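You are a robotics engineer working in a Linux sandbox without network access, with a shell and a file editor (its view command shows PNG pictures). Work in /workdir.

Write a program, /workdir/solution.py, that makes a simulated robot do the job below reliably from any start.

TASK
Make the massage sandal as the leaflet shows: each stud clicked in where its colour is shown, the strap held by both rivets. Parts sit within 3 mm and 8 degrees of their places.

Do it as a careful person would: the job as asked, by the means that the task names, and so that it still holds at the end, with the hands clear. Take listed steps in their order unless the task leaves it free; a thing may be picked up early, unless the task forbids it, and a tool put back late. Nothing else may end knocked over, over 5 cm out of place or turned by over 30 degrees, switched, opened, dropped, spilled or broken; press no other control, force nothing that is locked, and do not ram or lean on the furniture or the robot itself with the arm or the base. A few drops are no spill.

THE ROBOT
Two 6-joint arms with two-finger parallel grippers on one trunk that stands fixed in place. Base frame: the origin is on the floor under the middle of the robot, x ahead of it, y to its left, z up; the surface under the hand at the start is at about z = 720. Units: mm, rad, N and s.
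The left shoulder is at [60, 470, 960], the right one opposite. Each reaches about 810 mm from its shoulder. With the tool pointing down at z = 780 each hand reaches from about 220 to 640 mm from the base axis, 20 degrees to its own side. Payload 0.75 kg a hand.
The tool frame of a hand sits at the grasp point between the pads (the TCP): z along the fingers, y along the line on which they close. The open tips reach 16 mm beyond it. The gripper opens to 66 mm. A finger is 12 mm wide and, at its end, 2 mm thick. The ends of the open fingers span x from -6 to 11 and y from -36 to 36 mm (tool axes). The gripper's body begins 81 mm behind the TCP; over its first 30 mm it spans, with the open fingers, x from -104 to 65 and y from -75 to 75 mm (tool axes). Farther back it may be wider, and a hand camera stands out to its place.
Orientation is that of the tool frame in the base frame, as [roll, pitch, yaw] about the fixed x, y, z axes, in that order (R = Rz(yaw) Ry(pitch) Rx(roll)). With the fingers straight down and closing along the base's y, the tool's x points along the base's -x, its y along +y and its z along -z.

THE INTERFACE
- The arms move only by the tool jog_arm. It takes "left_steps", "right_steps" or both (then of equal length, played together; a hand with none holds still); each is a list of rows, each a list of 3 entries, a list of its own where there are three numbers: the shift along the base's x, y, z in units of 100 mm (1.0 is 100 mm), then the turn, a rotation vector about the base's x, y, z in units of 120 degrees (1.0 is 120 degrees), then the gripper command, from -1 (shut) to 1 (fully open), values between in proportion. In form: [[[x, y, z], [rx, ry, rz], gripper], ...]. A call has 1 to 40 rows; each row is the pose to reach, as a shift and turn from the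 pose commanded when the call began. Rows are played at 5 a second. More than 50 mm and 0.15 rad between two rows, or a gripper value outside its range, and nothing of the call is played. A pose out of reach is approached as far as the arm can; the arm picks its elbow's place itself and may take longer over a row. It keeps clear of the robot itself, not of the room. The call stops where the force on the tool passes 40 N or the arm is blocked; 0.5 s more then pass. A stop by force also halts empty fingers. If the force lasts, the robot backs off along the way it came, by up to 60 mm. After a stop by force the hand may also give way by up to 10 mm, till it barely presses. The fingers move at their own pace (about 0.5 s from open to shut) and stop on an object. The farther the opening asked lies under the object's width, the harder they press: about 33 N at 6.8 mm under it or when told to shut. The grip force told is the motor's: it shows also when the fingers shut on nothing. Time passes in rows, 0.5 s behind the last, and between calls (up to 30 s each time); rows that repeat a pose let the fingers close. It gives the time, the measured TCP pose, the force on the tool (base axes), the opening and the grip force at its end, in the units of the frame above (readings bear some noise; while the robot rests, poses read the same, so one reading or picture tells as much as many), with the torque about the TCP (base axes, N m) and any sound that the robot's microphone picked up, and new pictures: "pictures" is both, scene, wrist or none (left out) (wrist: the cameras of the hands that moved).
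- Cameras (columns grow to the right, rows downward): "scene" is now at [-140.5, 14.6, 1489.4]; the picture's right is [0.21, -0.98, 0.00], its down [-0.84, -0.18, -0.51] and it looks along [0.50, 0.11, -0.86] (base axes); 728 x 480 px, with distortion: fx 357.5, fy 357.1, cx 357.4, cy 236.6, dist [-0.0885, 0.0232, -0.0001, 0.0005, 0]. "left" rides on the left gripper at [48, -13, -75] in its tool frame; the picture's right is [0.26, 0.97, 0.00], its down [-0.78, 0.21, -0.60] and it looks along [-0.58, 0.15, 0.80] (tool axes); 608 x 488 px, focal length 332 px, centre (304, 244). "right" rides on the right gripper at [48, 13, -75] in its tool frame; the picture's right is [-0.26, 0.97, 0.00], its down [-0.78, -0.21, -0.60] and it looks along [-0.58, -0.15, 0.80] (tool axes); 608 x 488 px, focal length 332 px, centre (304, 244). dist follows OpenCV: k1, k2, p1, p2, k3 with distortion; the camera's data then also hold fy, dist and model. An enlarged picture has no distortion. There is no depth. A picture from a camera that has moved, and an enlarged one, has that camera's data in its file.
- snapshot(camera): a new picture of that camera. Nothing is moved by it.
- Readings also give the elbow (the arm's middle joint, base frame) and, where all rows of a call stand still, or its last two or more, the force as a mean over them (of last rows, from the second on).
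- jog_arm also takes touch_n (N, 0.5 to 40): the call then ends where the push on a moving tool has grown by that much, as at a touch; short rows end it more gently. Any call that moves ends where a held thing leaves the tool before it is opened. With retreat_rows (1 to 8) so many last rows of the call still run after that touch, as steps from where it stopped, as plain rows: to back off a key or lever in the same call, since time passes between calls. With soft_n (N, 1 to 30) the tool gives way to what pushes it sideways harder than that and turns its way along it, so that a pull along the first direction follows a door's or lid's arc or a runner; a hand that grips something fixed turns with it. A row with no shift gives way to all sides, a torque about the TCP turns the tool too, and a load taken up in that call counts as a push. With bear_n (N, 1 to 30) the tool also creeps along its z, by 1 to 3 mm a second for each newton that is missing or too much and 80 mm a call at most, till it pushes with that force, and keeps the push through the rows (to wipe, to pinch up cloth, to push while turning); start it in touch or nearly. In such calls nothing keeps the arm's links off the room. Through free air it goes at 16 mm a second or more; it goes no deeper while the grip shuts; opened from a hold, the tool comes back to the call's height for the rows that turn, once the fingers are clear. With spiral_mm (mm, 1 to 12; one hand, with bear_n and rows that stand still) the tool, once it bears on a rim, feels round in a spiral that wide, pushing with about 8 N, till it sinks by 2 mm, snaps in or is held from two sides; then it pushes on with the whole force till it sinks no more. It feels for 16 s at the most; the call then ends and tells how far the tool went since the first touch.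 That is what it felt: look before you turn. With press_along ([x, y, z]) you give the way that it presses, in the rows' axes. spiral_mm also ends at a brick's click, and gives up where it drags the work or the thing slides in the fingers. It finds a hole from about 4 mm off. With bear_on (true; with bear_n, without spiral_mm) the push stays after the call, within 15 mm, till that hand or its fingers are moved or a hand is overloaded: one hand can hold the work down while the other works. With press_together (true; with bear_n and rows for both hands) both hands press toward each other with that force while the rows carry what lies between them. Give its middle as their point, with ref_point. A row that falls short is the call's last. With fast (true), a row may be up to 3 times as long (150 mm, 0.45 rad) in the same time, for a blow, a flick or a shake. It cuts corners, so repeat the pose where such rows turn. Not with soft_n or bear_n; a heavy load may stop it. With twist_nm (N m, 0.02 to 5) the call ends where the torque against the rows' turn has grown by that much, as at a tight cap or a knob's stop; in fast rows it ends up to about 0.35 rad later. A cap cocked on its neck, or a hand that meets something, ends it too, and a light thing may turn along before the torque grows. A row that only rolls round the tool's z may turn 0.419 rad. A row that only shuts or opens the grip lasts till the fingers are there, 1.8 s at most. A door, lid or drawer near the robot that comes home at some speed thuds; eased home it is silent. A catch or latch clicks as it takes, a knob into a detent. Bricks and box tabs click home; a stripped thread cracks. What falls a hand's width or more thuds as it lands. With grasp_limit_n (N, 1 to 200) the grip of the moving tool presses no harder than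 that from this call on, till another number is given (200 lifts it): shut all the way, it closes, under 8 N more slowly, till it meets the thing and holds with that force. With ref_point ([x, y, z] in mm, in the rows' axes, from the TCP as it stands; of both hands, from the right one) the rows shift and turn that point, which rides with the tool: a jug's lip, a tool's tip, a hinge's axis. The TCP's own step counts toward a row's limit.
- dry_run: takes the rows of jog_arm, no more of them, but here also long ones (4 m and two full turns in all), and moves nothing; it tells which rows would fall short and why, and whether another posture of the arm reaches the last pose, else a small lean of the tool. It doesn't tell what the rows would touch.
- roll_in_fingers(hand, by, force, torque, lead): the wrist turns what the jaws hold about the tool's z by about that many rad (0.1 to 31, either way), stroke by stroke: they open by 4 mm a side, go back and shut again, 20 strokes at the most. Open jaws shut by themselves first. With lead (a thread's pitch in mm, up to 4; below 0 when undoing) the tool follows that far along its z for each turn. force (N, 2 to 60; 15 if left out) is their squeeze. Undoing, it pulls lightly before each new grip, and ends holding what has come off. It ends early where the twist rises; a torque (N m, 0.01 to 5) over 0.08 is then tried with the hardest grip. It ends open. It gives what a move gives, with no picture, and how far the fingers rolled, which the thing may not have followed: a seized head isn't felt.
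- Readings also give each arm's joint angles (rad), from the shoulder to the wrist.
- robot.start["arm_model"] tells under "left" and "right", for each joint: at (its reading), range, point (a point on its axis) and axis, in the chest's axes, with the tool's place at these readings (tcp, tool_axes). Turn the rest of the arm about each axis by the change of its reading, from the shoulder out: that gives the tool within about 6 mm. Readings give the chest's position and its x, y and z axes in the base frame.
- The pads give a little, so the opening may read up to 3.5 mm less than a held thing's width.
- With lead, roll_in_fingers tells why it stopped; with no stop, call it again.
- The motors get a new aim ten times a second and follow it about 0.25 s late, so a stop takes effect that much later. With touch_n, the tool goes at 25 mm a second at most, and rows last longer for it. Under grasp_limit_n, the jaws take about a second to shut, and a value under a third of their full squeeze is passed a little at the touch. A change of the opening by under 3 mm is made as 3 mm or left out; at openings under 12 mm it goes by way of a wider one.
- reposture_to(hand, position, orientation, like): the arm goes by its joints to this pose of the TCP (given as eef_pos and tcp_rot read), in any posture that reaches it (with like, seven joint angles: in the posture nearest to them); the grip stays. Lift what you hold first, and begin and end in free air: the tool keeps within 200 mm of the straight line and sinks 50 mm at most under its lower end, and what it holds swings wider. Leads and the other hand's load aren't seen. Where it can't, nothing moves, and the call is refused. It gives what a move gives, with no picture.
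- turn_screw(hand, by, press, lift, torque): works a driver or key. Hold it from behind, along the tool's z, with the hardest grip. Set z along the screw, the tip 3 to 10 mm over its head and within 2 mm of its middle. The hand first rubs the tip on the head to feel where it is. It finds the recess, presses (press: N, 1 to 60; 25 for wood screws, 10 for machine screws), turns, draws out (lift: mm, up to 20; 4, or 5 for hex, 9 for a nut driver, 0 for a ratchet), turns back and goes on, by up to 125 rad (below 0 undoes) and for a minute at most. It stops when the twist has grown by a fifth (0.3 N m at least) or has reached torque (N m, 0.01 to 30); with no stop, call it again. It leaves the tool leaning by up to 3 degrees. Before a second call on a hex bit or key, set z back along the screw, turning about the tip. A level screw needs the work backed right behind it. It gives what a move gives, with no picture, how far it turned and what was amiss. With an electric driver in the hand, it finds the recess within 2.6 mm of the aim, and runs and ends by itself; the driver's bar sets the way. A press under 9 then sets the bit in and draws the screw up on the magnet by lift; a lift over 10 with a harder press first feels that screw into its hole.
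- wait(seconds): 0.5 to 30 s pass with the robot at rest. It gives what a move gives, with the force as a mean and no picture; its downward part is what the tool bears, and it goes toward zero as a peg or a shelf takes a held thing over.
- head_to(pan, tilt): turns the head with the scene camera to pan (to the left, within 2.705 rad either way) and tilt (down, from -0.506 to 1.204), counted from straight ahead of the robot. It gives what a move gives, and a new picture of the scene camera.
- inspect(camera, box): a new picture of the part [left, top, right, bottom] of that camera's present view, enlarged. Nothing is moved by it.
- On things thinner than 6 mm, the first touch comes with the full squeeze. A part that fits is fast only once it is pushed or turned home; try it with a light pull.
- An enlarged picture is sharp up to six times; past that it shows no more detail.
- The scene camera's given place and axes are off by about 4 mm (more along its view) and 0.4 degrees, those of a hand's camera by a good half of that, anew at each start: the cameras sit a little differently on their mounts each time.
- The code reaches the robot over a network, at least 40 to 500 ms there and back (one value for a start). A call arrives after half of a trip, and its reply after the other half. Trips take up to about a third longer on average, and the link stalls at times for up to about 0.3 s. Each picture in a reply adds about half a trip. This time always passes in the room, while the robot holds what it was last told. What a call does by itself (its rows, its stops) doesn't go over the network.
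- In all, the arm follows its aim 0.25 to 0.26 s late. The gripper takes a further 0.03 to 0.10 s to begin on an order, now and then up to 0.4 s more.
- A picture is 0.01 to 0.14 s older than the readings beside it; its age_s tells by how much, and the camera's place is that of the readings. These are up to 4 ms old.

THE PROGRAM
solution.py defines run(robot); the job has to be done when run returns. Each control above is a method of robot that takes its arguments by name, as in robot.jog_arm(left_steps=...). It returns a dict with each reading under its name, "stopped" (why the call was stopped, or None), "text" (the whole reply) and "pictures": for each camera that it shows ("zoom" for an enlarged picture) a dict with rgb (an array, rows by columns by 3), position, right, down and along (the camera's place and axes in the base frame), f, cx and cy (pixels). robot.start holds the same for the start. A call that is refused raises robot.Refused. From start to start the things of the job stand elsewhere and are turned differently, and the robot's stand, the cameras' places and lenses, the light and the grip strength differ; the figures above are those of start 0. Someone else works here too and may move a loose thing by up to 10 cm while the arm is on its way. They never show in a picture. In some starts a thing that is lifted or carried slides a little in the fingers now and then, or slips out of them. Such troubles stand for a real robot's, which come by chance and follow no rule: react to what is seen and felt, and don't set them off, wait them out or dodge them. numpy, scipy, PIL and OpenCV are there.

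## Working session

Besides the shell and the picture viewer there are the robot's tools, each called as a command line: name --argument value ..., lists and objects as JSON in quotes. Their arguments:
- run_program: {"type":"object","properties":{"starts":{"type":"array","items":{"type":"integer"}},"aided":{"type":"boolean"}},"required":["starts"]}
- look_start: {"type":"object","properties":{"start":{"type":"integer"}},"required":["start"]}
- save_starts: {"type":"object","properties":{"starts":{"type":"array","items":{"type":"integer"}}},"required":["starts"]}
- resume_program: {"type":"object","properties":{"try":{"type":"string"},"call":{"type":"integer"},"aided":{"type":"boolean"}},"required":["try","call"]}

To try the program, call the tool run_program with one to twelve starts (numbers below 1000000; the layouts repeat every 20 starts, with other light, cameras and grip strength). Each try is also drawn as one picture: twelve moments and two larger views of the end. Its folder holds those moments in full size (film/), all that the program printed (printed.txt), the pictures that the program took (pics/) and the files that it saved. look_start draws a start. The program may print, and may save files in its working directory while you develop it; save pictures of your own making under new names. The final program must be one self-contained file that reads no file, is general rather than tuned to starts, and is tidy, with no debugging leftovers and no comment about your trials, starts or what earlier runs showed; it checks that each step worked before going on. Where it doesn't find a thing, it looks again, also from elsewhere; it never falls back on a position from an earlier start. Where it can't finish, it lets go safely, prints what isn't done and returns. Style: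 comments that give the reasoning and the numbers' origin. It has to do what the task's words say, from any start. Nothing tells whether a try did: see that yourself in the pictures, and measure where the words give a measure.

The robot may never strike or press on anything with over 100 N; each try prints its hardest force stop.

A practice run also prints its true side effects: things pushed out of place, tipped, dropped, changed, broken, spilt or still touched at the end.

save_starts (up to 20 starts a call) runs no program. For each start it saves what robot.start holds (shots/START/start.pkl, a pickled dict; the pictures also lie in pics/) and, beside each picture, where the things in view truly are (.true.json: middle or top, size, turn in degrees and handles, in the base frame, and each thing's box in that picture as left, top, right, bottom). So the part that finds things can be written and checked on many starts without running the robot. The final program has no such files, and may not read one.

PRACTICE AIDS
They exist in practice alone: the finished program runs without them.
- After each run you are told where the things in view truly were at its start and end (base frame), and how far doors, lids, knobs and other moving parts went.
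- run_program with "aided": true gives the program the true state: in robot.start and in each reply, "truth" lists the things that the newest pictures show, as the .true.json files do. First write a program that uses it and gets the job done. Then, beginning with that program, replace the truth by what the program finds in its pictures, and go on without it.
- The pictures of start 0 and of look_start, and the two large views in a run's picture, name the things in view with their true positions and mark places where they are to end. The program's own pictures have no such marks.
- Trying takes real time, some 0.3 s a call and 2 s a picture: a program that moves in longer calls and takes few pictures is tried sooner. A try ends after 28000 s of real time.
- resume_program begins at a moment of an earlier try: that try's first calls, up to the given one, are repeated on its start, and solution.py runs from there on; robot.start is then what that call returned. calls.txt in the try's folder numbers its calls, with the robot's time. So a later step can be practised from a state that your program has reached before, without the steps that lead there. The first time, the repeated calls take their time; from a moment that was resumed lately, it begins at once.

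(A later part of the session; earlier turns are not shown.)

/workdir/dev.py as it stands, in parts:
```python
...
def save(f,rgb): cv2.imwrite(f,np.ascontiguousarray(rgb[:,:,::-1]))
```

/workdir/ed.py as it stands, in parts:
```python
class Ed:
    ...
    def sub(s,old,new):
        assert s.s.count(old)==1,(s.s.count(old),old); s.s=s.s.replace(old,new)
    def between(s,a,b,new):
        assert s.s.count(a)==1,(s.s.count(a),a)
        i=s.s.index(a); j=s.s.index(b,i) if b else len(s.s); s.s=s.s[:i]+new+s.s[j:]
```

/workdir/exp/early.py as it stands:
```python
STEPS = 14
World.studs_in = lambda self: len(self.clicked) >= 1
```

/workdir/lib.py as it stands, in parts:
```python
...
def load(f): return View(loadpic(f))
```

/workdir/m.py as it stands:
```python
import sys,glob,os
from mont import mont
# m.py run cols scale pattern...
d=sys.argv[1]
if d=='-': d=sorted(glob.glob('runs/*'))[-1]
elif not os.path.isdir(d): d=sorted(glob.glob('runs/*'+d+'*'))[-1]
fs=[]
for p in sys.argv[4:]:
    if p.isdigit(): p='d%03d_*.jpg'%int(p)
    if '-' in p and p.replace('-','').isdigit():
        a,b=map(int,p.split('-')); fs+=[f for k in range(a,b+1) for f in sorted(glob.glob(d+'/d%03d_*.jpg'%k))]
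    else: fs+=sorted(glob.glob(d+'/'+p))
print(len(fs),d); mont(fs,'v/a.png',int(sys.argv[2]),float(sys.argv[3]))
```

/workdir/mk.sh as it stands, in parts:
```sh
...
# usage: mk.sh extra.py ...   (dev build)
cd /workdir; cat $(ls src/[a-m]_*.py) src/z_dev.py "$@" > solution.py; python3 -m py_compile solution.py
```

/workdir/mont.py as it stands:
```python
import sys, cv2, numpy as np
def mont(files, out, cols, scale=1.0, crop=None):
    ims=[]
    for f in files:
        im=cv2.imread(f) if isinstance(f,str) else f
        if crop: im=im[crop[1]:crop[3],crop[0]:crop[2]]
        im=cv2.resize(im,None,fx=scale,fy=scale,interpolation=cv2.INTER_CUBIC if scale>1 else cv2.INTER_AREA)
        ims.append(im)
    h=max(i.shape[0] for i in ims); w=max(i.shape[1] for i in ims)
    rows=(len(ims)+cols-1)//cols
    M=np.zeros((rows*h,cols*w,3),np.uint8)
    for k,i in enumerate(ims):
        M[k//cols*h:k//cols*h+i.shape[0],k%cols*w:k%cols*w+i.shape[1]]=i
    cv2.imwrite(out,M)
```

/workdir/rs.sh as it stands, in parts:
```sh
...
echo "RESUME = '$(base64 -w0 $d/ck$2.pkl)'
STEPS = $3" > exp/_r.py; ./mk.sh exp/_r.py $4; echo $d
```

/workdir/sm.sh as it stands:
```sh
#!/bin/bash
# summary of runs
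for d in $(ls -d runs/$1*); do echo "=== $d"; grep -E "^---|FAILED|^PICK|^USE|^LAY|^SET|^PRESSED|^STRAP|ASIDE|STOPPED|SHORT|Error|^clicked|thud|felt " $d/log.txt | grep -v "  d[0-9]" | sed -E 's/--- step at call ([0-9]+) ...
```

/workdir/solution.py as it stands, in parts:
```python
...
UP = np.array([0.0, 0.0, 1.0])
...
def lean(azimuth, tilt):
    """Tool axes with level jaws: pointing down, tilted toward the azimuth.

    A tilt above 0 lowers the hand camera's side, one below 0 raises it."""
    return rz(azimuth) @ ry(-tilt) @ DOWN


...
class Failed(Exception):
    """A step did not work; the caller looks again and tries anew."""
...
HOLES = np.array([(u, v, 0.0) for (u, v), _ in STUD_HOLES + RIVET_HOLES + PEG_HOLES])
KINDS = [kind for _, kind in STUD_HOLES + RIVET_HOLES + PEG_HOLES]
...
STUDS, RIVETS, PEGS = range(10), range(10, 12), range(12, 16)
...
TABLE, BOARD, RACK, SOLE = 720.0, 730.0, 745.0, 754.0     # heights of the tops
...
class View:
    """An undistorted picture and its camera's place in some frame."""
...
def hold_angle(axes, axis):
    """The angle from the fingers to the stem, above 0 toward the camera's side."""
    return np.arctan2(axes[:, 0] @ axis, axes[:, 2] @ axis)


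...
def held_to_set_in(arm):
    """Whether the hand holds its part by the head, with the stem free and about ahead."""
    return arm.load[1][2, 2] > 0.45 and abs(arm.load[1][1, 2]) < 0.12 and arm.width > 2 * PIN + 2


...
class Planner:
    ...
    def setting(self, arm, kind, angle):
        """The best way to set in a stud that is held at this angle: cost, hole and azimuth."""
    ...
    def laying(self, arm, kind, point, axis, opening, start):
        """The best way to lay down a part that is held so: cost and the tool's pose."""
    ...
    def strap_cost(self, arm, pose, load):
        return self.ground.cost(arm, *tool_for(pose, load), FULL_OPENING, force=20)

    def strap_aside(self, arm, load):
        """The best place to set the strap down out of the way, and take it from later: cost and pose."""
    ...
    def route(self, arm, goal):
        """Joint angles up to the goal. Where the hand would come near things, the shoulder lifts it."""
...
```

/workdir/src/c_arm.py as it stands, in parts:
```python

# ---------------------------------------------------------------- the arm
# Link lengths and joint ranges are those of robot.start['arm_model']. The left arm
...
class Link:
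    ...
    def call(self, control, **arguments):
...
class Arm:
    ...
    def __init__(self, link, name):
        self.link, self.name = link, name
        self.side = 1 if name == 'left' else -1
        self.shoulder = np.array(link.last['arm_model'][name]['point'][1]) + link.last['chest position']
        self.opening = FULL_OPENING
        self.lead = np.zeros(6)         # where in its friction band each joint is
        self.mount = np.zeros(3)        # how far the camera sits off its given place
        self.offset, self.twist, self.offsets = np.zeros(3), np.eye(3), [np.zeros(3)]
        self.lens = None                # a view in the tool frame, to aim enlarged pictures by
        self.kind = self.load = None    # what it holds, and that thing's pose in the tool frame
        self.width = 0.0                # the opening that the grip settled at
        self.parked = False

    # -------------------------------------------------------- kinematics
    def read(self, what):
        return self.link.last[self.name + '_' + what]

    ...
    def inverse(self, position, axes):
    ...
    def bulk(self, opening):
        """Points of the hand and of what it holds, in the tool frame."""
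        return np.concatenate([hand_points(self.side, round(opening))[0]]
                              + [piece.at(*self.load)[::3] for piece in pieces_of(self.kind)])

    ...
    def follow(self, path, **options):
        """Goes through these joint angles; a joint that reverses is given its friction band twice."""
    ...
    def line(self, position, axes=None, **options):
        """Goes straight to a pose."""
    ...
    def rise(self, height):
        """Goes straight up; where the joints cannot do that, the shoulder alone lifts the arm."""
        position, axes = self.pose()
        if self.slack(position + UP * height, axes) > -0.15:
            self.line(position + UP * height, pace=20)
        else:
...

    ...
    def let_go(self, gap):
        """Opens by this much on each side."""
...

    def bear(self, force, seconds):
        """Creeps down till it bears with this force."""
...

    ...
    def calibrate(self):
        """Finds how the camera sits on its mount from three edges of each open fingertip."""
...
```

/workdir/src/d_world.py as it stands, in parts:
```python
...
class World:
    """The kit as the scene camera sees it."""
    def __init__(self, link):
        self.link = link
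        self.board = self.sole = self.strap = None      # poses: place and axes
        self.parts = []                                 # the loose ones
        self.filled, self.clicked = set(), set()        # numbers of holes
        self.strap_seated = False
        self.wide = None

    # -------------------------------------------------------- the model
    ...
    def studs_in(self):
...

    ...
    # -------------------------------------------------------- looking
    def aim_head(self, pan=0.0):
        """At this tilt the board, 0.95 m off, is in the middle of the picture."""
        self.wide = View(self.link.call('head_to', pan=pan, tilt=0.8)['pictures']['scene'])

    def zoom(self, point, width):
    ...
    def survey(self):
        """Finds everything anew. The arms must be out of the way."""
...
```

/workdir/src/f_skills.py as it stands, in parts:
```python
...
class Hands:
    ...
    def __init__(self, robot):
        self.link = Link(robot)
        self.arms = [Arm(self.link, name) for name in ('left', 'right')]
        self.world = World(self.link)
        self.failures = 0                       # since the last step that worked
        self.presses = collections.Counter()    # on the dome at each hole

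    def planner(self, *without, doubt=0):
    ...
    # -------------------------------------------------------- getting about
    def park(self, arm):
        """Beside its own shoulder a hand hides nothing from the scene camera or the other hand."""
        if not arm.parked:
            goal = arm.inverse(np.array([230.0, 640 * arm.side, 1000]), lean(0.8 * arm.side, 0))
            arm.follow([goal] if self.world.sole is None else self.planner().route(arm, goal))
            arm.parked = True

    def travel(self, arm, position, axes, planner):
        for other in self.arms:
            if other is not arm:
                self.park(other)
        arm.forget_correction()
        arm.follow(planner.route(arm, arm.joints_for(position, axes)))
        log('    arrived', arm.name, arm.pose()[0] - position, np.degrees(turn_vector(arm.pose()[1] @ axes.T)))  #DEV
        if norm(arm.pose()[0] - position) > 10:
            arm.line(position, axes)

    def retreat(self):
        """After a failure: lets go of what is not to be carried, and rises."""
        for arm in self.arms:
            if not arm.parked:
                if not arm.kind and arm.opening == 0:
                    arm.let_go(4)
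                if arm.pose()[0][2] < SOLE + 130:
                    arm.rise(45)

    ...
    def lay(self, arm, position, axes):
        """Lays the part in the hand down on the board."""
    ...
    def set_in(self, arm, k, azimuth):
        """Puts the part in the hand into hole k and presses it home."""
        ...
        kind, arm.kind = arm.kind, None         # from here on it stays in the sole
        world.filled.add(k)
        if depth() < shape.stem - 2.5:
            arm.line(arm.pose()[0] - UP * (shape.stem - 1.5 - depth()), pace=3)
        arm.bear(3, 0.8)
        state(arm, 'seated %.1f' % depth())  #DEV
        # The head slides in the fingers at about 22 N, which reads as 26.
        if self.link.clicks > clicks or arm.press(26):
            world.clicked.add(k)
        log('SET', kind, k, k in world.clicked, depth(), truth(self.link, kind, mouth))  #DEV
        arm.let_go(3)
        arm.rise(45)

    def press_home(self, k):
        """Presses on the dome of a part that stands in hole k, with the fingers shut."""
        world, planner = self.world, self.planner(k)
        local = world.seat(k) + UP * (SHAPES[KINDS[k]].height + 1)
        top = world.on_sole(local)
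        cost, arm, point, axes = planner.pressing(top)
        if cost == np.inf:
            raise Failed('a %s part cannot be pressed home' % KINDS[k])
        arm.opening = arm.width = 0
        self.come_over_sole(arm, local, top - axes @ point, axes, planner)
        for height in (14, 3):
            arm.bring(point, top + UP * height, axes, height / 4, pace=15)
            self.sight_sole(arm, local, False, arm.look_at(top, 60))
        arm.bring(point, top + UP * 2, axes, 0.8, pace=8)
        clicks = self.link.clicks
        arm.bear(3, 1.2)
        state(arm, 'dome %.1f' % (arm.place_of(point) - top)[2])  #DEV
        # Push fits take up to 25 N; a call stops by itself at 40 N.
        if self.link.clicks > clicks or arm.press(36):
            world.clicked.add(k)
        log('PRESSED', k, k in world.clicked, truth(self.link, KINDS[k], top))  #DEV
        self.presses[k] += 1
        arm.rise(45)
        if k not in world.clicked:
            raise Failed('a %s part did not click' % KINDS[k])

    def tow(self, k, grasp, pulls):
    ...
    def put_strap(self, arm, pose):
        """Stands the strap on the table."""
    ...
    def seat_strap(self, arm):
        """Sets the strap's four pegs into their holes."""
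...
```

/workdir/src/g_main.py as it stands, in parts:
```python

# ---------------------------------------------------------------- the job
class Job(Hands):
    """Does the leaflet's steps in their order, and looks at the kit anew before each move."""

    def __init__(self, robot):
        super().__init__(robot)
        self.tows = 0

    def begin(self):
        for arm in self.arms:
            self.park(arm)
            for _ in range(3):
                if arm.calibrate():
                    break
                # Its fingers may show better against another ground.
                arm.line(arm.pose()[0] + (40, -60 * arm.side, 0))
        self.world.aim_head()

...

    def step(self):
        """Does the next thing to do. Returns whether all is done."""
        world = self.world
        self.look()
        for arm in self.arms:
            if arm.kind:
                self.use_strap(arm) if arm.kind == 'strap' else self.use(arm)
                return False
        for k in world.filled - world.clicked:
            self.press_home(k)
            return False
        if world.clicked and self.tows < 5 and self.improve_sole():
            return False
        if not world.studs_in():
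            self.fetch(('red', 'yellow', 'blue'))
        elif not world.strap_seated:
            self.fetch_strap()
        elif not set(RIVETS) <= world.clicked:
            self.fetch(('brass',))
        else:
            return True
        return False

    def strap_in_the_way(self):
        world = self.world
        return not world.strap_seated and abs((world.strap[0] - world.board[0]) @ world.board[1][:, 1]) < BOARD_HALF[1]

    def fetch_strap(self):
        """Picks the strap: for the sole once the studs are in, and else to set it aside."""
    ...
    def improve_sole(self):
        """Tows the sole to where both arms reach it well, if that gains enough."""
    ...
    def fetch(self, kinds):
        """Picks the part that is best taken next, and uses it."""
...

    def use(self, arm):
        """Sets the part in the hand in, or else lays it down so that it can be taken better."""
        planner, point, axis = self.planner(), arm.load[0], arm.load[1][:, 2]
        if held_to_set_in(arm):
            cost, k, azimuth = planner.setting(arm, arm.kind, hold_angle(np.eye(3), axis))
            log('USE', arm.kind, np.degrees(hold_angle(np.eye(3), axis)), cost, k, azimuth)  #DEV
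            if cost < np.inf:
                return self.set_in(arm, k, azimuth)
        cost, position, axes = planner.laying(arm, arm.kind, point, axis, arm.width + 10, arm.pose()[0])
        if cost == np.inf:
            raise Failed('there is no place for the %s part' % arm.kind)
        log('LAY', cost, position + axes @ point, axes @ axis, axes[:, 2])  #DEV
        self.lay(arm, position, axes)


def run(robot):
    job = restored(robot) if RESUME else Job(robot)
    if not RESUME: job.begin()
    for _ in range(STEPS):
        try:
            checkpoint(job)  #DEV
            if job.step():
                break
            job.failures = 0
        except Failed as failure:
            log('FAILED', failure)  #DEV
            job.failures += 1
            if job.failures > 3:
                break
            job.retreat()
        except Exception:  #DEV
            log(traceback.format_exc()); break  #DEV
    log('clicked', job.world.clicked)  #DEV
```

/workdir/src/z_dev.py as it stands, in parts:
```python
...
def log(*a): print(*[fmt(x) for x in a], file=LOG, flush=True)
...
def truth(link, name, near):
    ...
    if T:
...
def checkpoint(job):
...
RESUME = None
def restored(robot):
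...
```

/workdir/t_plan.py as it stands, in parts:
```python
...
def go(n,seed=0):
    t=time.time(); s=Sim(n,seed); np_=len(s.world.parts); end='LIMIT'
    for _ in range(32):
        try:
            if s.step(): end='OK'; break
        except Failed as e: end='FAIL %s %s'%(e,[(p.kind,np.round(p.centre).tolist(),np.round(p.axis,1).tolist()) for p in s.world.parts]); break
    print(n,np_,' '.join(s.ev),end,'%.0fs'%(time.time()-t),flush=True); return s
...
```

```bash
cd /workdir && cat > /tmp/e2.py <<'E'
from ed import Ed
with Ed('src/f_skills.py') as e:
    e.between("    def park(self, arm):", "    def travel(", '''    def park(self, arm):
        """Beside its own shoulder a hand hides nothing from the scene camera or the other hand.

        With a load it waits low over the bench instead, so that nothing can slip to the floor."""
        if not arm.parked:
            place = (400.0, 620 * arm.side, 870) if arm.kind else (230.0, 640 * arm.side, 1000)
            goal = arm.inverse(np.array(place), lean(0.8 * arm.side, 0))
            arm.follow([goal] if self.world.sole is None else self.planner().route(arm, goal))
            arm.parked = True

''')
    e.sub("""        self.presses[k] += 1
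        arm.rise(45)
        if k not in world.clicked:
            raise Failed('a %s part did not click' % KINDS[k])
""", """        elif k in self.silent:      # pressed twice with all the force there is, so it may well be home
            world.clicked.add(k)
        else:
            self.silent.add(k)
        log('PRESSED', k, k in world.clicked, k in self.silent, truth(self.link, KINDS[k], top))  #DEV
        arm.rise(45)
        if k not in world.clicked:
            raise Failed('a %s part did not click' % KINDS[k])
""")
    e.sub("""            world.clicked.add(k)
        log('PRESSED', k, k in world.clicked, truth(self.link, KINDS[k], top))  #DEV
""", """            world.clicked.add(k)
            self.silent.discard(k)
""")
    e.sub("""        self.failures = 0                       # since the last step that worked
        self.presses = collections.Counter()    # on the dome at each hole
""", """        self.failures = 0       # since the last step that worked
        self.silent = set()     # holes whose part was pressed on without a click
""")
with Ed('src/g_main.py') as e:
    e.sub('''# ---------------------------------------------------------------- the job
''', '''# ---------------------------------------------------------------- the job
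# Thirteen parts, each laid down anew once or twice on the way, take about 40 steps.
MOST_STEPS, MOST_FAILURES = 90, 9
PANS = (0.0, 0.2, -0.2)


''')
    e.between("    def begin(self):", "    def step(self):", '''    def work(self):
        for _ in range(MOST_STEPS):
            checkpoint(self)  #DEV
            if self.is_done() and self.attempt(self.look) and self.is_done():
                break
            if self.attempt(self.step):
                self.failures = 0
                continue
            self.failures += 1
            for arm in self.arms:
                self.attempt(self.retreat, arm)
            if self.failures > MOST_FAILURES:
                break
        for arm in self.arms:
            if arm.kind and not self.attempt(self.put_down, arm):
                self.attempt(self.set_down_here, arm)
            self.attempt(self.park, arm)
        self.report()

    @staticmethod
    def attempt(action, *arguments):
        """Whether an action worked. A picture that shows nothing can also leave a fit without data."""
        try:
            action(*arguments)
        except (Failed, ValueError, IndexError, cv2.error) as failure:
            print('Did not work:', failure)
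            log('FAILED', failure if isinstance(failure, Failed) else traceback.format_exc())  #DEV
            return False
        return True

    def is_done(self):
        return self.world.clicked == {*STUDS, *RIVETS}

    def report(self):
        world = self.world
        left = ['the %s part at %s of the sole is not %s' % (KINDS[k], HOLES[k, :2], 'in' if k not in world.filled else 'sure to be home')
                for k in (*STUDS, *RIVETS) if k not in world.clicked or k in self.silent]
        left += ['the strap is not on the sole'] * (not world.strap_seated)
        print('Not done: ' + '; '.join(left) if left else 'Done: ten studs and both rivets have clicked in.')
        log('END', left)  #DEV

    def look(self):
        for arm in self.arms:
            self.park(arm)
            for _ in range(3):
                if arm.calibrated or arm.calibrate():
                    break
                # Its fingers may show better against another ground.
                arm.line(arm.pose()[0] + (40, -60 * arm.side, 0))
            arm.calibrated = True
            self.park(arm)
        # When things keep going wrong, the head looks from another side.
        self.world.aim_head(PANS[self.failures // 2 % 3])
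        self.world.survey()

''')
    e.between("    def step(self):", "    def strap_in_the_way", '''    def step(self):
        """Does the next thing to do."""
        world = self.world
        self.look()
        loaded = [arm for arm in self.arms if arm.kind]
        if loaded:
            self.use(loaded[0])
        elif world.filled - world.clicked:
            self.press_home(min(world.filled - world.clicked))
        elif world.clicked and self.tows < 5 and self.improve_sole():
            return
        elif not world.studs_in():
            self.fetch(('red', 'yellow', 'blue'))
        elif not world.strap_seated:
            self.fetch_strap()
        else:
            self.fetch(('brass',))

''')
    e.sub("""        self.use_strap(arm)

    def use_strap(self, arm):
        planner = self.planner('strap')
        if self.world.studs_in() and planner.strap_cost(arm, self.world.sole, arm.load) < np.inf:
            return self.seat_strap(arm)
        cost, pose = planner.strap_aside(arm, arm.load)
        if cost == np.inf:
            raise Failed('there is no place for the strap')
        log('ASIDE', cost, pose[0])  #DEV
        self.put_strap(arm, pose)
""", """        self.use(arm)
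""")
    e.between("    def use(self, arm):", None, '''    def use(self, arm):
        """Sets what the hand holds in its place, or else puts it down so that it can be taken better."""
        world = self.world
        if arm.kind == 'strap':
            if world.studs_in() and self.failures < 3 and self.planner('strap').strap_cost(arm, world.sole, arm.load) < np.inf:
                return self.seat_strap(arm)
        elif held_to_set_in(arm) and self.failures < 3 and (arm.kind != 'brass' or world.strap_seated):
            cost, k, azimuth = self.planner().setting(arm, arm.kind, hold_angle(np.eye(3), arm.load[1][:, 2]))
            log('USE', arm.kind, np.degrees(hold_angle(np.eye(3), arm.load[1][:, 2])), cost, k, azimuth)  #DEV
            if cost < np.inf:
                return self.set_in(arm, k, azimuth)
        self.put_down(arm)

    def put_down(self, arm):
        if arm.kind == 'strap':
            cost, pose = self.planner('strap').strap_aside(arm, arm.load)
        else:
            cost, *pose = self.planner().laying(arm, arm.kind, arm.load[0], arm.load[1][:, 2], arm.width + 10, arm.pose()[0])
        if cost == np.inf:
            raise Failed('there is no place for the %s' % arm.kind)
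        log('LAY', arm.kind, cost, pose[0], pose[1] @ arm.load[1][:, 2], pose[1][:, 2])  #DEV
        self.put_strap(arm, pose) if arm.kind == 'strap' else self.lay(arm, *pose)


def run(robot):
    Job(robot).work()
''')
with Ed('src/f_skills.py') as e:
    e.between("    def retreat(self):", "    # ---------------------------------------------------", '''    def retreat(self, arm):
        """After a failure: lets go of what is not to be carried, and rises."""
        if not arm.parked:
            if not arm.kind and arm.opening == 0:
                arm.let_go(4)
            if arm.pose()[0][2] < SOLE + 130:
                arm.rise(45)

    def set_down_here(self, arm):
        """The last resort for a load: at the waiting place the bench is bare."""
        self.park(arm)
        position, axes = arm.pose()
        arm.line(position + UP * (TABLE + 15 - (position + arm.bulk(arm.width) @ axes.T)[:, 2].min()))
        arm.bear(3, 4)
        arm.let_go(8)
        arm.rise(45)

''')
with Ed('src/c_arm.py') as e:
    e.sub("        self.parked = False\n\n", "        self.parked = self.calibrated = False\n\n")
with Ed('src/d_world.py') as e:
    e.sub('''    def aim_head(self, pan=0.0):
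        """At this tilt the board, 0.95 m off, is in the middle of the picture."""
        self.wide = View(self.link.call('head_to', pan=pan, tilt=0.8)['pictures']['scene'])
''', '''    def aim_head(self, pan):
        """At this tilt the board, 0.95 m off, is in the middle of the picture."""
        if pan != self.pan:
            self.pan, self.wide = pan, View(self.link.call('head_to', pan=pan, tilt=0.8)['pictures']['scene'])
''')
    e.sub("        self.wide = None\n", "        self.pan = self.wide = None                     # of the head, and its whole view\n")
s=open('src/z_dev.py').read()
s+='''
def run(robot):
    job = restored(robot) if RESUME else Job(robot)
    try: job.work()
    except Exception: log('CRASH', traceback.format_exc())
'''
open('src/z_dev.py','w').write(s)
open('exp/full.py','w').write('MOST_STEPS = 60\n')
open('exp/early.py','w').write('''MOST_STEPS = 16
MOST_FAILURES = 4
World.studs_in = lambda self: len(self.clicked) >= 1
Job.is_done = lambda self: set(RIVETS) <= self.world.clicked
''')
E
python3 /tmp/e2.py && sed -i 's/^STEPS = \$3/MOST_STEPS = $3/' rs.sh && cat rs.sh && sed -i 's/\^STRAP|ASIDE|/^END|CRASH|/' sm.sh && python3 - <<'E'
s=open('/workdir/t_plan.py').read()
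s=s.replace("            if s.step(): end='OK'; break","            s.step()\n            if s.is_done(): end='OK'; break")
open('/workdir/t_plan.py','w').write(s)
E
export OMP_NUM_THREADS=1; timeout 300 python3 t_plan.py 0 1 && ./mk.sh exp/early.py; python3 -m pyflakes solution.py 2>/dev/null | head
```

```text
#!/bin/bash
# usage: rs.sh run call steps [extra.py]  -> dev build that resumes from that checkpoint
cd /workdir; d=$(ls -d runs/*$1* | tail -1)
echo "RESUME = '$(base64 -w0 $d/ck$2.pkl)'
MOST_STEPS = $3" > exp/_r.py; ./mk.sh exp/_r.py $4; echo $d
1 12 Rbl+20>9(0) Lstrap>aside TOW(367,-6,-136|1) Lbl-90>lay Lbl+50>2(0) Lre+20>0(0) Lye-110>lay Lye+50>4(0) Lye+20>1(0) Rre+80>lay Rre+50>7(0) Lre+20>3(0) Lbl+20>5(0) Rye+90>lay Rye+50>6(1) Rye+70>lay Rye-40>8(2) Lstrap>sole Rbr-100>lay Lbr-40>11(0) Rbr+120[head r0 p10]>lay Lbr+50>10(3) OK 37s
```

run_program --starts '[1,22,25,26,27]' --aided true

```text
start 1: the program ran to its end; ended at 983 s after 633 calls; force stops 0; side effects: none; picture: runs/027_start1/film.png
truly, at the start (base frame, mm): wooden sandal sole middle [472.0, 0.0, 742.0], turned -90.0 degrees; black sandal strap middle [339.0, 54.0, 763.0], turned -18.0 degrees; large red massage stud middle [420.0, 210.0, 747.0], turned -90.0 degrees; medium yellow massage stud middle [370.0, 260.0, 746.0], turned -90.0 degrees; small blue massage stud middle [420.0, -210.0, 746.0], turned -90.0 degrees; large red massage stud middle [540.0, -210.0, 740.0], turned 88.0 degrees; medium yellow massage stud middle [537.0, 178.0, 738.0], turned -80.0 degrees; small blue massage stud middle [384.0, 155.0, 736.0], turned 49.0 degrees; medium yellow massage stud middle [517.0, -245.0, 738.0], turned -35.0 degrees; large red massage stud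 middle [488.0, 319.0, 741.0], turned 81.0 degrees; medium yellow massage stud middle [434.0, -305.0, 738.0], turned 5.0 degrees; small blue massage stud middle [420.0, 260.0, 746.0], turned -90.0 degrees; brass rivet middle [335.0, -180.0, 736.0], turned 5.0 degrees; brass rivet middle [310.0, -242.0, 736.0], turned 19.0 degrees; grey work board middle [410.0, 0.0, 732.0], turned -90.0 degrees
truly, at the end (base frame, mm): wooden sandal sole middle [411.0, -12.0, 742.0], turned -116.0 degrees; black sandal strap middle [399.0, -32.0, 780.0], turned -116.0 degrees; large red massage stud middle [420.0, 210.0, 747.0], turned -90.0 degrees; medium yellow massage stud middle [370.0, 260.0, 746.0], turned -90.0 degrees; small blue massage stud middle [367.0, -117.0, 755.0], turned 165.0 degrees; large red massage stud middle [540.0, -210.0, 740.0], turned 88.0 degrees; medium yellow massage stud middle [537.0, 178.0, 738.0], turned -80.0 degrees; small blue massage stud middle [384.0, 155.0, 737.0], turned 49.0 degrees; medium yellow massage stud middle [517.0, -245.0, 738.0], turned -35.0 degrees; large red massage stud middle [488.0, 319.0, 741.0], turned 81.0 degrees; medium yellow massage stud middle [434.0, -305.0, 738.0], turned 5.0 degrees; small blue massage stud middle [420.0, 260.0, 746.0], turned -90.0 degrees; brass rivet middle [335.0, -180.0, 736.0], turned 5.0 degrees; brass rivet middle [310.0, -242.0, 736.0], turned 19.0 degrees
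Did not work: the strap is not where it was
Did not work: the strap is not where it was
Did not work: the strap is not where it was
Did not work: the strap is not where it was
Did not work: the strap is not where it was
Not done: the red part at [-112.    2.] of the sole is not in; the yellow part at [-80.  20.] of the sole is not in; the blue part at [-80. -17.] of the sole is not in; the red part at [-45.  18.] of the sole is not in; the yellow part at [-43. -19.] of the sole is not in; the blue part at [-4. -1.] of the sole is not in; the yellow part at [35.  0.] of the sole is not in; the red part at [81. 26.] of the sole is not in; the yellow part at [ 79. -16.] of the sole is not in; the brass part at [-6. 39.] of the sole is not in; the brass part at [ -6. -39.] of the sole is not in; the strap is not on the sole

start 22: the program ran to its end; ended at 644 s after 348 calls; force stops 0; side effects: none; picture: runs/027_start22/film.png
truly, at the start (base frame, mm): wooden sandal sole middle [471.0, 10.0, 742.0], turned -91.0 degrees; black sandal strap middle [308.0, 48.0, 763.0], turned -58.0 degrees; large red massage stud middle [397.0, 186.0, 741.0], turned -123.0 degrees; medium yellow massage stud middle [336.0, 274.0, 738.0], turned -139.0 degrees; small blue massage stud middle [415.0, -199.0, 746.0], turned -91.0 degrees; large red massage stud middle [508.0, -199.0, 741.0], turned 17.0 degrees; medium yellow massage stud middle [472.0, 220.0, 746.0], turned -91.0 degrees; small blue massage stud middle [322.0, 181.0, 736.0], turned 172.0 degrees; medium yellow massage stud middle [563.0, -219.0, 730.0], turned 25.0 degrees; large red massage stud middle [538.0, 252.0, 741.0], turned -135.0 degrees; medium yellow massage stud middle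 [404.0, -288.0, 738.0], turned -125.0 degrees; small blue massage stud middle [434.0, 317.0, 736.0], turned -63.0 degrees; brass rivet middle [365.0, -198.0, 743.0], turned -91.0 degrees; brass rivet middle [334.0, -216.0, 736.0], turned 134.0 degrees; grey work board middle [409.0, 11.0, 732.0], turned -91.0 degrees
truly, at the end (base frame, mm): wooden sandal sole middle [465.0, 82.0, 742.0], turned -129.0 degrees; black sandal strap middle [448.0, 65.0, 780.0], turned -128.0 degrees; large red massage stud middle [396.0, 186.0, 741.0], turned -123.0 degrees; medium yellow massage stud middle [335.0, 274.0, 738.0], turned -54.0 degrees; small blue massage stud middle [415.0, -199.0, 746.0], turned -91.0 degrees; large red massage stud middle [508.0, -199.0, 741.0], turned 17.0 degrees; medium yellow massage stud middle [528.0, 132.0, 756.0], turned -173.0 degrees; small blue massage stud middle [322.0, 181.0, 737.0], turned 81.0 degrees; medium yellow massage stud middle [563.0, -219.0, 730.0], turned 25.0 degrees; large red massage stud middle [537.0, 253.0, 741.0], turned -135.0 degrees; medium yellow massage stud middle [404.0, -288.0, 738.0], turned -43.0 degrees; small blue massage stud middle [436.0, 318.0, 737.0], turned 14.0 degrees; brass rivet middle [365.0, -198.0, 743.0], turned -91.0 degrees; brass rivet middle [385.0, -93.0, 736.0], turned 61.0 degrees
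Did not work: the fingers do not get round a brass part
Did not work: the fingers do not get round a brass part
Did not work: the fingers do not get round a brass part
Did not work: the fingers do not get round a brass part
Did not work: the fingers do not get round a brass part
Not done: the red part at [-112.    2.] of the sole is not in; the blue part at [-80. -17.] of the sole is not in; the red part at [-45.  18.] of the sole is not in; the yellow part at [-43. -19.] of the sole is not in; the blue part at [-4. -1.] of the sole is not in; the yellow part at [35.  0.] of the sole is not in; the red part at [81. 26.] of the sole is not in; the yellow part at [ 79. -16.] of the sole is not in; the blue part at [112.   8.] of the sole is not in; the brass part at [-6. 39.] of the sole is not in; the brass part at [ -6. -39.] of the sole is not in

start 25: the program ran to its end; ended at 880 s after 692 calls; force stops 0; side effects: none; picture: runs/027_start25/film.png
truly, at the start (base frame, mm): wooden sandal sole middle [596.0, -133.0, 742.0], turned 70.0 degrees; black sandal strap middle [392.0, -39.0, 763.0], turned -19.0 degrees; large red massage stud middle [472.0, 100.0, 747.0], turned -91.0 degrees; medium yellow massage stud middle [362.0, 169.0, 738.0], turned -58.0 degrees; small blue massage stud middle [468.0, -320.0, 746.0], turned -91.0 degrees; large red massage stud middle [588.0, -321.0, 740.0], turned 89.0 degrees; medium yellow massage stud middle [528.0, 66.0, 738.0], turned 10.0 degrees; small blue massage stud middle [359.0, 132.0, 736.0], turned -90.0 degrees; medium yellow massage stud middle [507.0, -397.0, 737.0], turned -20.0 degrees; large red massage stud middle [549.0, 193.0, 741.0], turned 79.0 degrees; medium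 yellow massage stud middle [454.0, -409.0, 738.0], turned -19.0 degrees; small blue massage stud middle [478.0, 197.0, 736.0], turned 51.0 degrees; brass rivet middle [357.0, -322.0, 736.0], turned -74.0 degrees; brass rivet middle [363.0, -390.0, 736.0], turned -69.0 degrees; grey work board middle [460.0, -110.0, 732.0], turned -91.0 degrees
truly, at the end (base frame, mm): wooden sandal sole middle [422.0, -160.0, 742.0], turned 9.0 degrees; black sandal strap middle [447.0, -158.0, 780.0], turned 9.0 degrees; large red massage stud middle [472.0, 100.0, 747.0], turned -91.0 degrees; medium yellow massage stud middle [362.0, 169.0, 738.0], turned -58.0 degrees; small blue massage stud middle [348.0, -191.0, 755.0], turned -130.0 degrees; large red massage stud middle [588.0, -321.0, 740.0], turned 89.0 degrees; medium yellow massage stud middle [528.0, 66.0, 738.0], turned 10.0 degrees; small blue massage stud middle [359.0, 132.0, 736.0], turned -90.0 degrees; medium yellow massage stud middle [507.0, -397.0, 737.0], turned -20.0 degrees; large red massage stud middle [549.0, 193.0, 741.0], turned 79.0 degrees; medium yellow massage stud middle [454.0, -409.0, 738.0], turned -19.0 degrees; small blue massage stud middle [478.0, 197.0, 736.0], turned 51.0 degrees; brass rivet middle [357.0, -322.0, 736.0], turned -74.0 degrees; brass rivet middle [363.0, -390.0, 736.0], turned -69.0 degrees
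Not done: the red part at [-112.    2.] of the sole is not in; the yellow part at [-80.  20.] of the sole is not in; the red part at [-45.  18.] of the sole is not in; the yellow part at [-43. -19.] of the sole is not in; the blue part at [-4. -1.] of the sole is not in; the yellow part at [35.  0.] of the sole is not in; the red part at [81. 26.] of the sole is not in; the yellow part at [ 79. -16.] of the sole is not in; the blue part at [112.   8.] of the sole is not in; the brass part at [-6. 39.] of the sole is not in; the brass part at [ -6. -39.] of the sole is not in; the strap is not on the sole

start 26: the program ran to its end; ended at 886 s after 715 calls; force stops 0; side effects: none; picture: runs/027_start26/film.png
truly, at the start (base frame, mm): wooden sandal sole middle [581.0, -55.0, 742.0], turned -49.0 degrees; black sandal strap middle [340.0, -20.0, 763.0], turned -20.0 degrees; large red massage stud middle [476.0, 116.0, 741.0], turned -103.0 degrees; medium yellow massage stud middle [395.0, 252.0, 738.0], turned -125.0 degrees; small blue massage stud middle [470.0, -260.0, 746.0], turned -90.0 degrees; large red massage stud middle [565.0, -263.0, 741.0], turned -169.0 degrees; medium yellow massage stud middle [574.0, 125.0, 738.0], turned -131.0 degrees; small blue massage stud middle [365.0, 132.0, 736.0], turned -57.0 degrees; medium yellow massage stud middle [545.0, -351.0, 738.0], turned 31.0 degrees; large red massage stud middle [578.0, 187.0, 741.0], turned -81.0 degrees; medium yellow massage stud middle [470.0, -310.0, 746.0], turned -90.0 degrees; small blue massage stud middle [470.0, 210.0, 746.0], turned -90.0 degrees; brass rivet middle [420.0, -260.0, 743.0], turned -90.0 degrees; brass rivet middle [358.0,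 -352.0, 736.0], turned 0.0 degrees; grey work board middle [460.0, -50.0, 732.0], turned -90.0 degrees
truly, at the end (base frame, mm): wooden sandal sole middle [392.0, -176.0, 742.0], turned 39.0 degrees; black sandal strap middle [517.0, -543.0, 753.0], turned -56.0 degrees; large red massage stud middle [307.0, -245.0, 756.0], turned -158.0 degrees; medium yellow massage stud middle [397.0, 250.0, 738.0], turned -38.0 degrees; large red massage stud middle [565.0, -263.0, 741.0], turned -169.0 degrees; medium yellow massage stud middle [576.0, 123.0, 738.0], turned -44.0 degrees; small blue massage stud middle [367.0, 133.0, 737.0], turned 28.0 degrees; medium yellow massage stud middle [547.0, -353.0, 738.0], turned -56.0 degrees; large red massage stud middle [578.0, 187.0, 741.0], turned -81.0 degrees; medium yellow massage stud middle [470.0, -310.0, 746.0], turned -90.0 degrees; brass rivet middle [358.0, -350.0, 736.0], turned 90.0 degrees
Did not work: the right arm cannot go that way
Did not work: it slipped out of the right hand
Did not work: the pegs of the strap do not go into their holes
Not done: the yellow part at [-80.  20.] of the sole is not in; the blue part at [-80. -17.] of the sole is not in; the red part at [-45.  18.] of the sole is not in; the yellow part at [-43. -19.] of the sole is not in; the blue part at [-4. -1.] of the sole is not in; the yellow part at [35.  0.] of the sole is not in; the red part at [81. 26.] of the sole is not in; the yellow part at [ 79. -16.] of the sole is not in; the blue part at [112.   8.] of the sole is not in; the brass part at [-6. 39.] of the sole is not in; the brass part at [ -6. -39.] of the sole is not in; the strap is not on the sole

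start 27: the program ran to its end; ended at 1005 s after 784 calls; force stops 0; side effects: none; picture: runs/027_start27/film.png
truly, at the start (base frame, mm): wooden sandal sole middle [541.0, -145.0, 742.0], turned -131.0 degrees; black sandal strap middle [321.0, -125.0, 763.0], turned -143.0 degrees; large red massage stud middle [417.0, 39.0, 740.0], turned 0.0 degrees; medium yellow massage stud middle [340.0, 168.0, 738.0], turned -114.0 degrees; small blue massage stud middle [420.0, -310.0, 746.0], turned -90.0 degrees; large red massage stud middle [517.0, -311.0, 741.0], turned 73.0 degrees; medium yellow massage stud middle [513.0, 135.0, 738.0], turned -65.0 degrees; small blue massage stud middle [377.0, 20.0, 736.0], turned -60.0 degrees; medium yellow massage stud middle [464.0, -396.0, 738.0], turned -86.0 degrees; large red massage stud middle [519.0, 182.0, 741.0], turned -91.0 degrees; medium yellow massage stud middle [420.0, -360.0, 746.0], turned -90.0 degrees; small blue massage stud middle [420.0, 160.0, 746.0], turned -90.0 degrees; brass rivet middle [311.0, -326.0, 736.0], turned -56.0 degrees; brass rivet middle [391.0, -399.0, 736.0], turned -8.0 degrees; grey work board middle [410.0, -100.0, 732.0], turned -90.0 degrees
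truly, at the end (base frame, mm): wooden sandal sole middle [421.0, -126.0, 742.0], turned -109.0 degrees; black sandal strap middle [411.0, -149.0, 780.0], turned -109.0 degrees; large red massage stud middle [417.0, 40.0, 740.0], turned 0.0 degrees; medium yellow massage stud middle [341.0, 168.0, 738.0], turned -114.0 degrees; small blue massage stud middle [419.0, -123.0, 755.0], turned 163.0 degrees; large red massage stud middle [517.0, -311.0, 741.0], turned 73.0 degrees; medium yellow massage stud middle [513.0, 135.0, 738.0], turned -65.0 degrees; small blue massage stud middle [377.0, 20.0, 737.0], turned -60.0 degrees; medium yellow massage stud middle [464.0, -396.0, 738.0], turned -86.0 degrees; large red massage stud middle [519.0, 182.0, 741.0], turned -91.0 degrees; medium yellow massage stud middle [420.0, -360.0, 746.0], turned -90.0 degrees; small blue massage stud middle [420.0, 160.0, 746.0], turned -90.0 degrees; brass rivet middle [311.0, -326.0, 736.0], turned -56.0 degrees; brass rivet middle [391.0, -399.0, 736.0], turned -8.0 degrees
Not done: the red part at [-112.    2.] of the sole is not in; the yellow part at [-80.  20.] of the sole is not in; the blue part at [-80. -17.] of the sole is not in; the red part at [-45.  18.] of the sole is not in; the yellow part at [-43. -19.] of the sole is not in; the yellow part at [35.  0.] of the sole is not in; the red part at [81. 26.] of the sole is not in; the yellow part at [ 79. -16.] of the sole is not in; the blue part at [112.   8.] of the sole is not in; the brass part at [-6. 39.] of the sole is not in; the brass part at [ -6. -39.] of the sole is not in; the strap is not on the sole
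```

```bash
cd /workdir; grep -h "sits" runs/027*/log.txt | cut -c1-170 | head -24; for s in 1 25; do ls runs/027_start$s | grep sits | head -2; done
```

```text
    d29 sits 0.07 7.7
    sits [[6.0, -3.5, 1.4], [3.1, -3.0, 6.4], [6.3, 2.5, -3.0], [3.4, 3.0, 2.0]] ([339.0, 54.0, 763.0], -18.0, 0)
    d37 sits 0.08 5.7
    sits [[4.5, 0.1, -1.2], [3.7, 0.5, 1.4], [5.2, 2.1, -0.5], [4.5, 2.5, 2.1]] ([339.0, 54.0, 763.0], -18.0, 0)
    d55 sits 0.79 9.1
    sits [[-4.6, 1.0, 6.7], [-4.1, 0.9, 6.3], [-4.9, 0.0, 7.7], [-4.5, -0.1, 7.3]] ([416.0, -44.0, 780.0], -109.0, 0)
    d63 sits 0.76 8.0
    sits [[-4.0, 1.1, 6.1], [-3.5, 0.9, 5.7], [-4.3, 0.1, 6.8], [-3.9, -0.0, 6.4]] ([413.0, -42.0, 780.0], -111.0, 0)
    d69 sits 0.76 8.1
    sits [[-4.0, 1.1, 6.1], [-3.6, 0.9, 5.7], [-4.3, 0.1, 6.8], [-3.9, -0.0, 6.4]] ([413.0, -42.0, 780.0], -111.0, 0)
    d105 sits 0.76 8.6
    sits [[-5.0, 0.2, 6.3], [-5.0, 0.2, 5.9], [-4.9, 0.3, 7.0], [-5.0, 0.3, 6.7]] ([411.0, -45.0, 780.0], -112.0, 0)
    d111 sits 0.76 8.6
    sits [[-5.0, 0.1, 6.3], [-5.0, 0.2, 6.0], [-4.9, 0.2, 7.0], [-5.0, 0.3, 6.7]] ([411.0, -45.0, 780.0], -112.0, 0)
    d129 sits 0.79 8.5
    sits [[-4.1, 1.0, 6.5], [-3.8, 0.8, 6.1], [-4.4, 0.2, 7.3], [-4.1, 0.1, 6.9]] ([409.0, -48.0, 780.0], -111.0, 0)
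    d137 sits 0.72 6.3
    sits [[-3.0, 0.7, 5.0], [-2.7, 0.6, 4.6], [-3.3, 0.1, 5.4], [-3.0, -0.1, 5.0]] ([408.0, -30.0, 780.0], -115.0, 0)
    d146 sits 0.73 6.3
    sits [[-2.9, 0.8, 4.9], [-2.6, 0.7, 4.4], [-3.1, 0.3, 5.4], [-2.9, 0.2, 5.0]] ([403.0, -27.0, 780.0], -116.0, 0)
    d192 sits 0.73 7.1
    sits [[-3.8, 1.2, 5.3], [-3.5, 1.1, 4.9], [-4.2, 0.5, 5.7], [-3.8, 0.3, 5.3]] ([401.0, -30.0, 780.0], -115.0, 0)
    d198 sits 0.74 7.1
    sits [[-3.8, 1.2, 5.3], [-3.5, 1.1, 4.9], [-4.2, 0.5, 5.7], [-3.8, 0.3, 5.3]] ([401.0, -30.0, 780.0], -115.0, 0)
d029_sits.jpg
d037_sits.jpg
d028_sits.jpg
d038_sits.jpg
```

```bash
cd /workdir && ./sm.sh 027_start22 140 | cut -c1-400; grep -n "PICK.*brass" runs/027_start22/log.txt | head -3; awk '/PICK.*brass/{n++} n==2' runs/027_start22/log.txt | grep -v "^board\|^sole\|tile\|sits\|^parts" | cut -c1-170 | head -50
```

```text
=== runs/027_start22
@0 | PICK left yellow [464.2, 221.7, 745.0] [-0.0, -0.0, -1.0] tool [0.3, 0.17, -0.94] angle 20.0 width 16 29 | USE yellow 16.51 1.81 1 5.5 | SET yellow 1 True 10.93 ([490.0, 88.0, 756.0], -172.0, 1)
@73
@106 | PICK STRAP left 0.74 [-0.2, 0.1, -0.98]
@161 | PICK right brass [328.0, -213.4, 736.2] [-0.71, 0.71, 0.0] tool [0.24, -0.24, -0.94] angle 110.0 width 5.56 15.56 | LAY brass 5.12 [389.0, -94.5, 748.6] [0.87, -0.5, -0.0] [-0.3, 0.17, -0.94]
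@183 | PICK left brass [380.1, -91.2, 736.2] [0.86, -0.51, 0.0] tool [0.55, -0.33, -0.77] angle 50.0 width 12.5 25.5 | FAILED the fingers do not get round a brass part
@215 | PICK left brass [380.5, -91.2, 736.2] [0.87, -0.49, -0.0] tool [0.56, -0.31, -0.77] angle 50.0 width 12.5 25.5 | FAILED the fingers do not get round a brass part
@247 | PICK left brass [380.7, -92.1, 736.2] [0.87, -0.49, 0.0] tool [0.56, -0.32, -0.77] angle 50.0 width 12.5 25.5 | FAILED the fingers do not get round a brass part
@281 | PICK left brass [380.7, -92.1, 736.2] [0.87, -0.5, 0.0] tool [0.56, -0.32, -0.77] angle 50.0 width 12.5 25.5 | FAILED the fingers do not get round a brass part
@314 | PICK left brass [380.3, -90.4, 736.2] [0.87, -0.5, 0.0] tool [0.56, -0.32, -0.77] angle 50.0 width 12.5 25.5 | FAILED the fingers do not get round a brass part | END ['the red part at [-112.    2.] of the sole is not in', 'the blue part at [-80. -17.] of the sole is not in', 'the red part at [-45.  18 | 
255:PICK right brass [328.0, -213.4, 736.2] [-0.71, 0.71, 0.0] tool [0.24, -0.24, -0.94] angle 110.0 width 5.56 15.56
288:PICK left brass [380.1, -91.2, 736.2] [0.86, -0.51, 0.0] tool [0.55, -0.33, -0.77] angle 50.0 width 12.5 25.5
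329:PICK left brass [380.5, -91.2, 736.2] [0.87, -0.49, -0.0] tool [0.56, -0.31, -0.77] angle 50.0 width 12.5 25.5
PICK left brass [380.1, -91.2, 736.2] [0.86, -0.51, 0.0] tool [0.55, -0.33, -0.77] angle 50.0 width 12.5 25.5
    arrived left [-4.2, 5.8, -19.4] [2.6, 1.59, 0.14]
    d73 part
    part [-7.2, -4.9, -1.5] [0.85, -0.52, 0.07] [60.0, 46.0] [58.0, 46.0]
      miss [2.8, -2.3, -3.8] [-1.7, 6.3, 2.0]
      miss [-0.21, 0.36, -0.08] [-3.3, 7.3, 2.0]
    d74 part
    part [-1.0, 0.11, 0.61] [0.85, -0.52, 0.07] [59.0, 48.0] [54.0, 48.0]
    grip miss [-9.8, 0.2, 9.7]
      miss [-1.5, 1.9, -5.2] [-3.7, 8.7, 6.0]
      miss [-1.6, 2.5, -5.3] [-0.3, -0.1, 8.5]
      miss [-1.4, 2.6, -5.3] [-1.5, -3.0, 12.4]
    d75 part
    part [-0.31, -0.9, 0.5] [0.85, -0.52, 0.08] [59.0, 47.0] [48.0, 47.0]
    grip miss [-4.9, -0.7, 2.7]
      miss [-1.8, 1.3, -5.1] [-1.5, 2.9, 14.8]
      miss [-1.8, 1.6, -5.1] [-0.1, 1.8, 16.3]
    d76 part
    part [0.3, 0.12, -0.33] [0.85, -0.52, 0.08] [59.0, 48.0] [49.0, 48.0]
    grip miss [-5.4, -0.6, 3.0]
      miss [-1.4, 1.5, -5.8] [4.4, 1.6, 14.4]
      miss [-1.8, 1.7, -5.8] [-0.1, 0.3, 20.3]
    d77 part
    part [-0.28, 0.21, 0.79] [0.85, -0.52, 0.08] [59.0, 48.0] [56.0, 48.0]
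    grip miss [-5.6, -0.5, 2.3]
FAILED the fingers do not get round a brass part
--- step at call 215 t 369.8 cpu 24.04
    arrived right [-5.5, -5.6, -13.2] [-2.27, 2.9, -0.26]
    kinds [('yellow', 3.61), ('brass', 0.57)] brass
    d82 examine brass 0.57
examine brass 0.57 [380.5, -91.2, 736.2] [0.87, -0.49, -0.0] 730.0 seen-off [-0.5, 9.1, -1.9] ([385.0, -93.0, 736.0], 61.0, 90)
options [('br', 10.9), ('br', 0.7), ('br', 12.0)]
```

```bash
cd /workdir && python3 m.py 027_start22 3 0.8 73 74 77 && ls runs/027_start22/pics | tail -3; ls runs/027_start22/film; grep -n "^19[0-9]\|^20[0-9]\|^21[0-5]" runs/027_start22/calls.txt | cut -c1-160 | head -30
```

```text
3 runs/027_start22
382_zoom.png
386_zoom.json
386_zoom.png
00_0s.png
01_31s.png
02_61s.png
03_90s.png
04_116s.png
05_157s.png
06_211s.png
07_266s.png
08_339s.png
09_427s.png
10_524s.png
11_644s.png
190:190 319.4 s inspect
191:191 327.7 s jog_arm
192:192 328.9 s jog_arm
193:193 329.2 s inspect
194:194 338.9 s jog_arm
195:195 347.9 s jog_arm
196:196 349.7 s jog_arm
197:197 351.0 s jog_arm
198:198 351.3 s inspect
199:199 353.5 s jog_arm
200:200 354.7 s jog_arm
201:201 354.9 s inspect
202:202 356.2 s jog_arm
203:203 357.4 s jog_arm
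204:204 358.5 s jog_arm
205:205 359.7 s jog_arm
206:206 359.9 s inspect
207:207 361.1 s jog_arm
208:208 362.3 s jog_arm
209:209 363.5 s jog_arm
210:210 363.8 s inspect
211:211 365.1 s jog_arm
212:212 366.2 s jog_arm
213:213 367.4 s jog_arm
214:214 367.7 s inspect
215:215 369.8 s jog_arm
```

View /workdir/v/a.png

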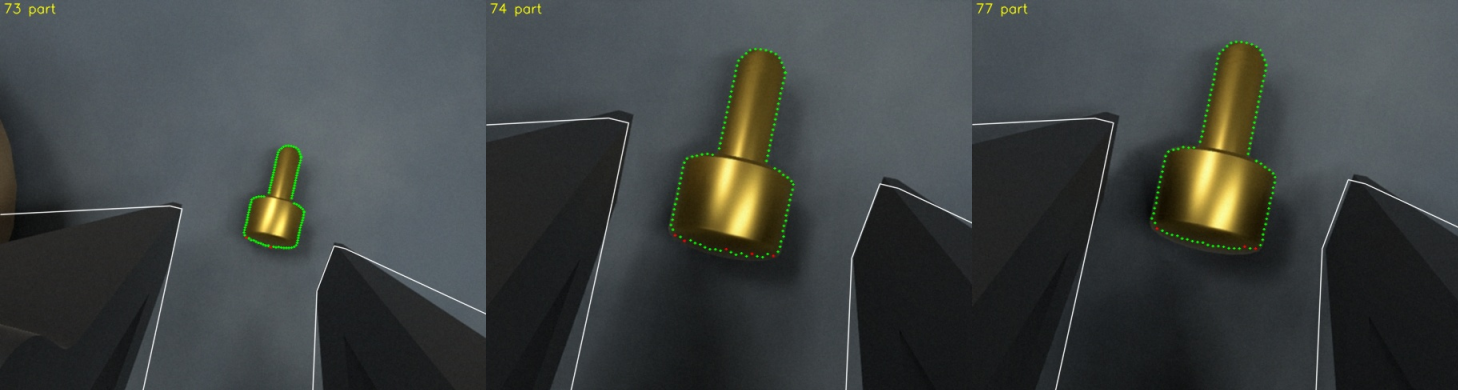

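```bash
cd /workdir && python3 - <<'E'
from PIL import Image
ims=[Image.open('runs/027_start22/film/%s.png'%n).convert('RGB') for n in ('09_427s','10_524s')]
print([i.size for i in ims])
w,h=ims[0].size
o=Image.new('RGB',(2*w,h)); o.paste(ims[0],(0,0)); o.paste(ims[1],(w,0)); o.save('v/a.png')
E
grep -n "step at call" runs/027_start22/log.txt | tail -6; grep -A45 "PICK left brass .380.7, -92.1, 736.2. .0.87, -0.49" runs/027_start22/log.txt | grep "part \[\|grip miss\|arrived" | cut -c1-120
```

```text
[(640, 400), (640, 400)]
244:--- step at call 161 t 258.4 cpu 15.52
273:--- step at call 183 t 308.9 cpu 20.59
314:--- step at call 215 t 369.8 cpu 24.04
354:--- step at call 247 t 434.6 cpu 27.69
395:--- step at call 281 t 502.2 cpu 31.54
436:--- step at call 314 t 566.3 cpu 35.25
    arrived left [-4.6, 5.9, -22.1] [2.8, 1.83, 0.36]
    part [-6.2, -4.1, -1.4] [0.85, -0.52, 0.08] [60.0, 48.0] [59.0, 48.0]
    part [-1.61, 0.33, 1.15] [0.85, -0.52, 0.07] [60.0, 48.0] [52.0, 48.0]
    grip miss [-9.7, 1.2, 8.6]
    part [-0.4, -0.64, -0.15] [0.85, -0.52, 0.08] [59.0, 47.0] [56.0, 47.0]
    grip miss [-5.4, -0.3, 2.4]
    part [-0.02, 0.08, 0.49] [0.85, -0.52, 0.08] [59.0, 48.0] [49.0, 48.0]
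    grip miss [-5.5, 0.1, 2.2]
    part [0.09, -0.03, 0.38] [0.85, -0.52, 0.07] [59.0, 48.0] [52.0, 48.0]
    grip miss [-4.9, -0.2, 2.7]
    arrived right [-5.8, -3.4, -12.0] [-2.68, 1.37, 0.12]
    arrived left [-5.2, 7.3, -20.9] [2.99, 1.84, 0.69]
    part [-5.7, -4.0, -1.2] [0.85, -0.52, 0.07] [60.0, 46.0] [59.0, 46.0]
```

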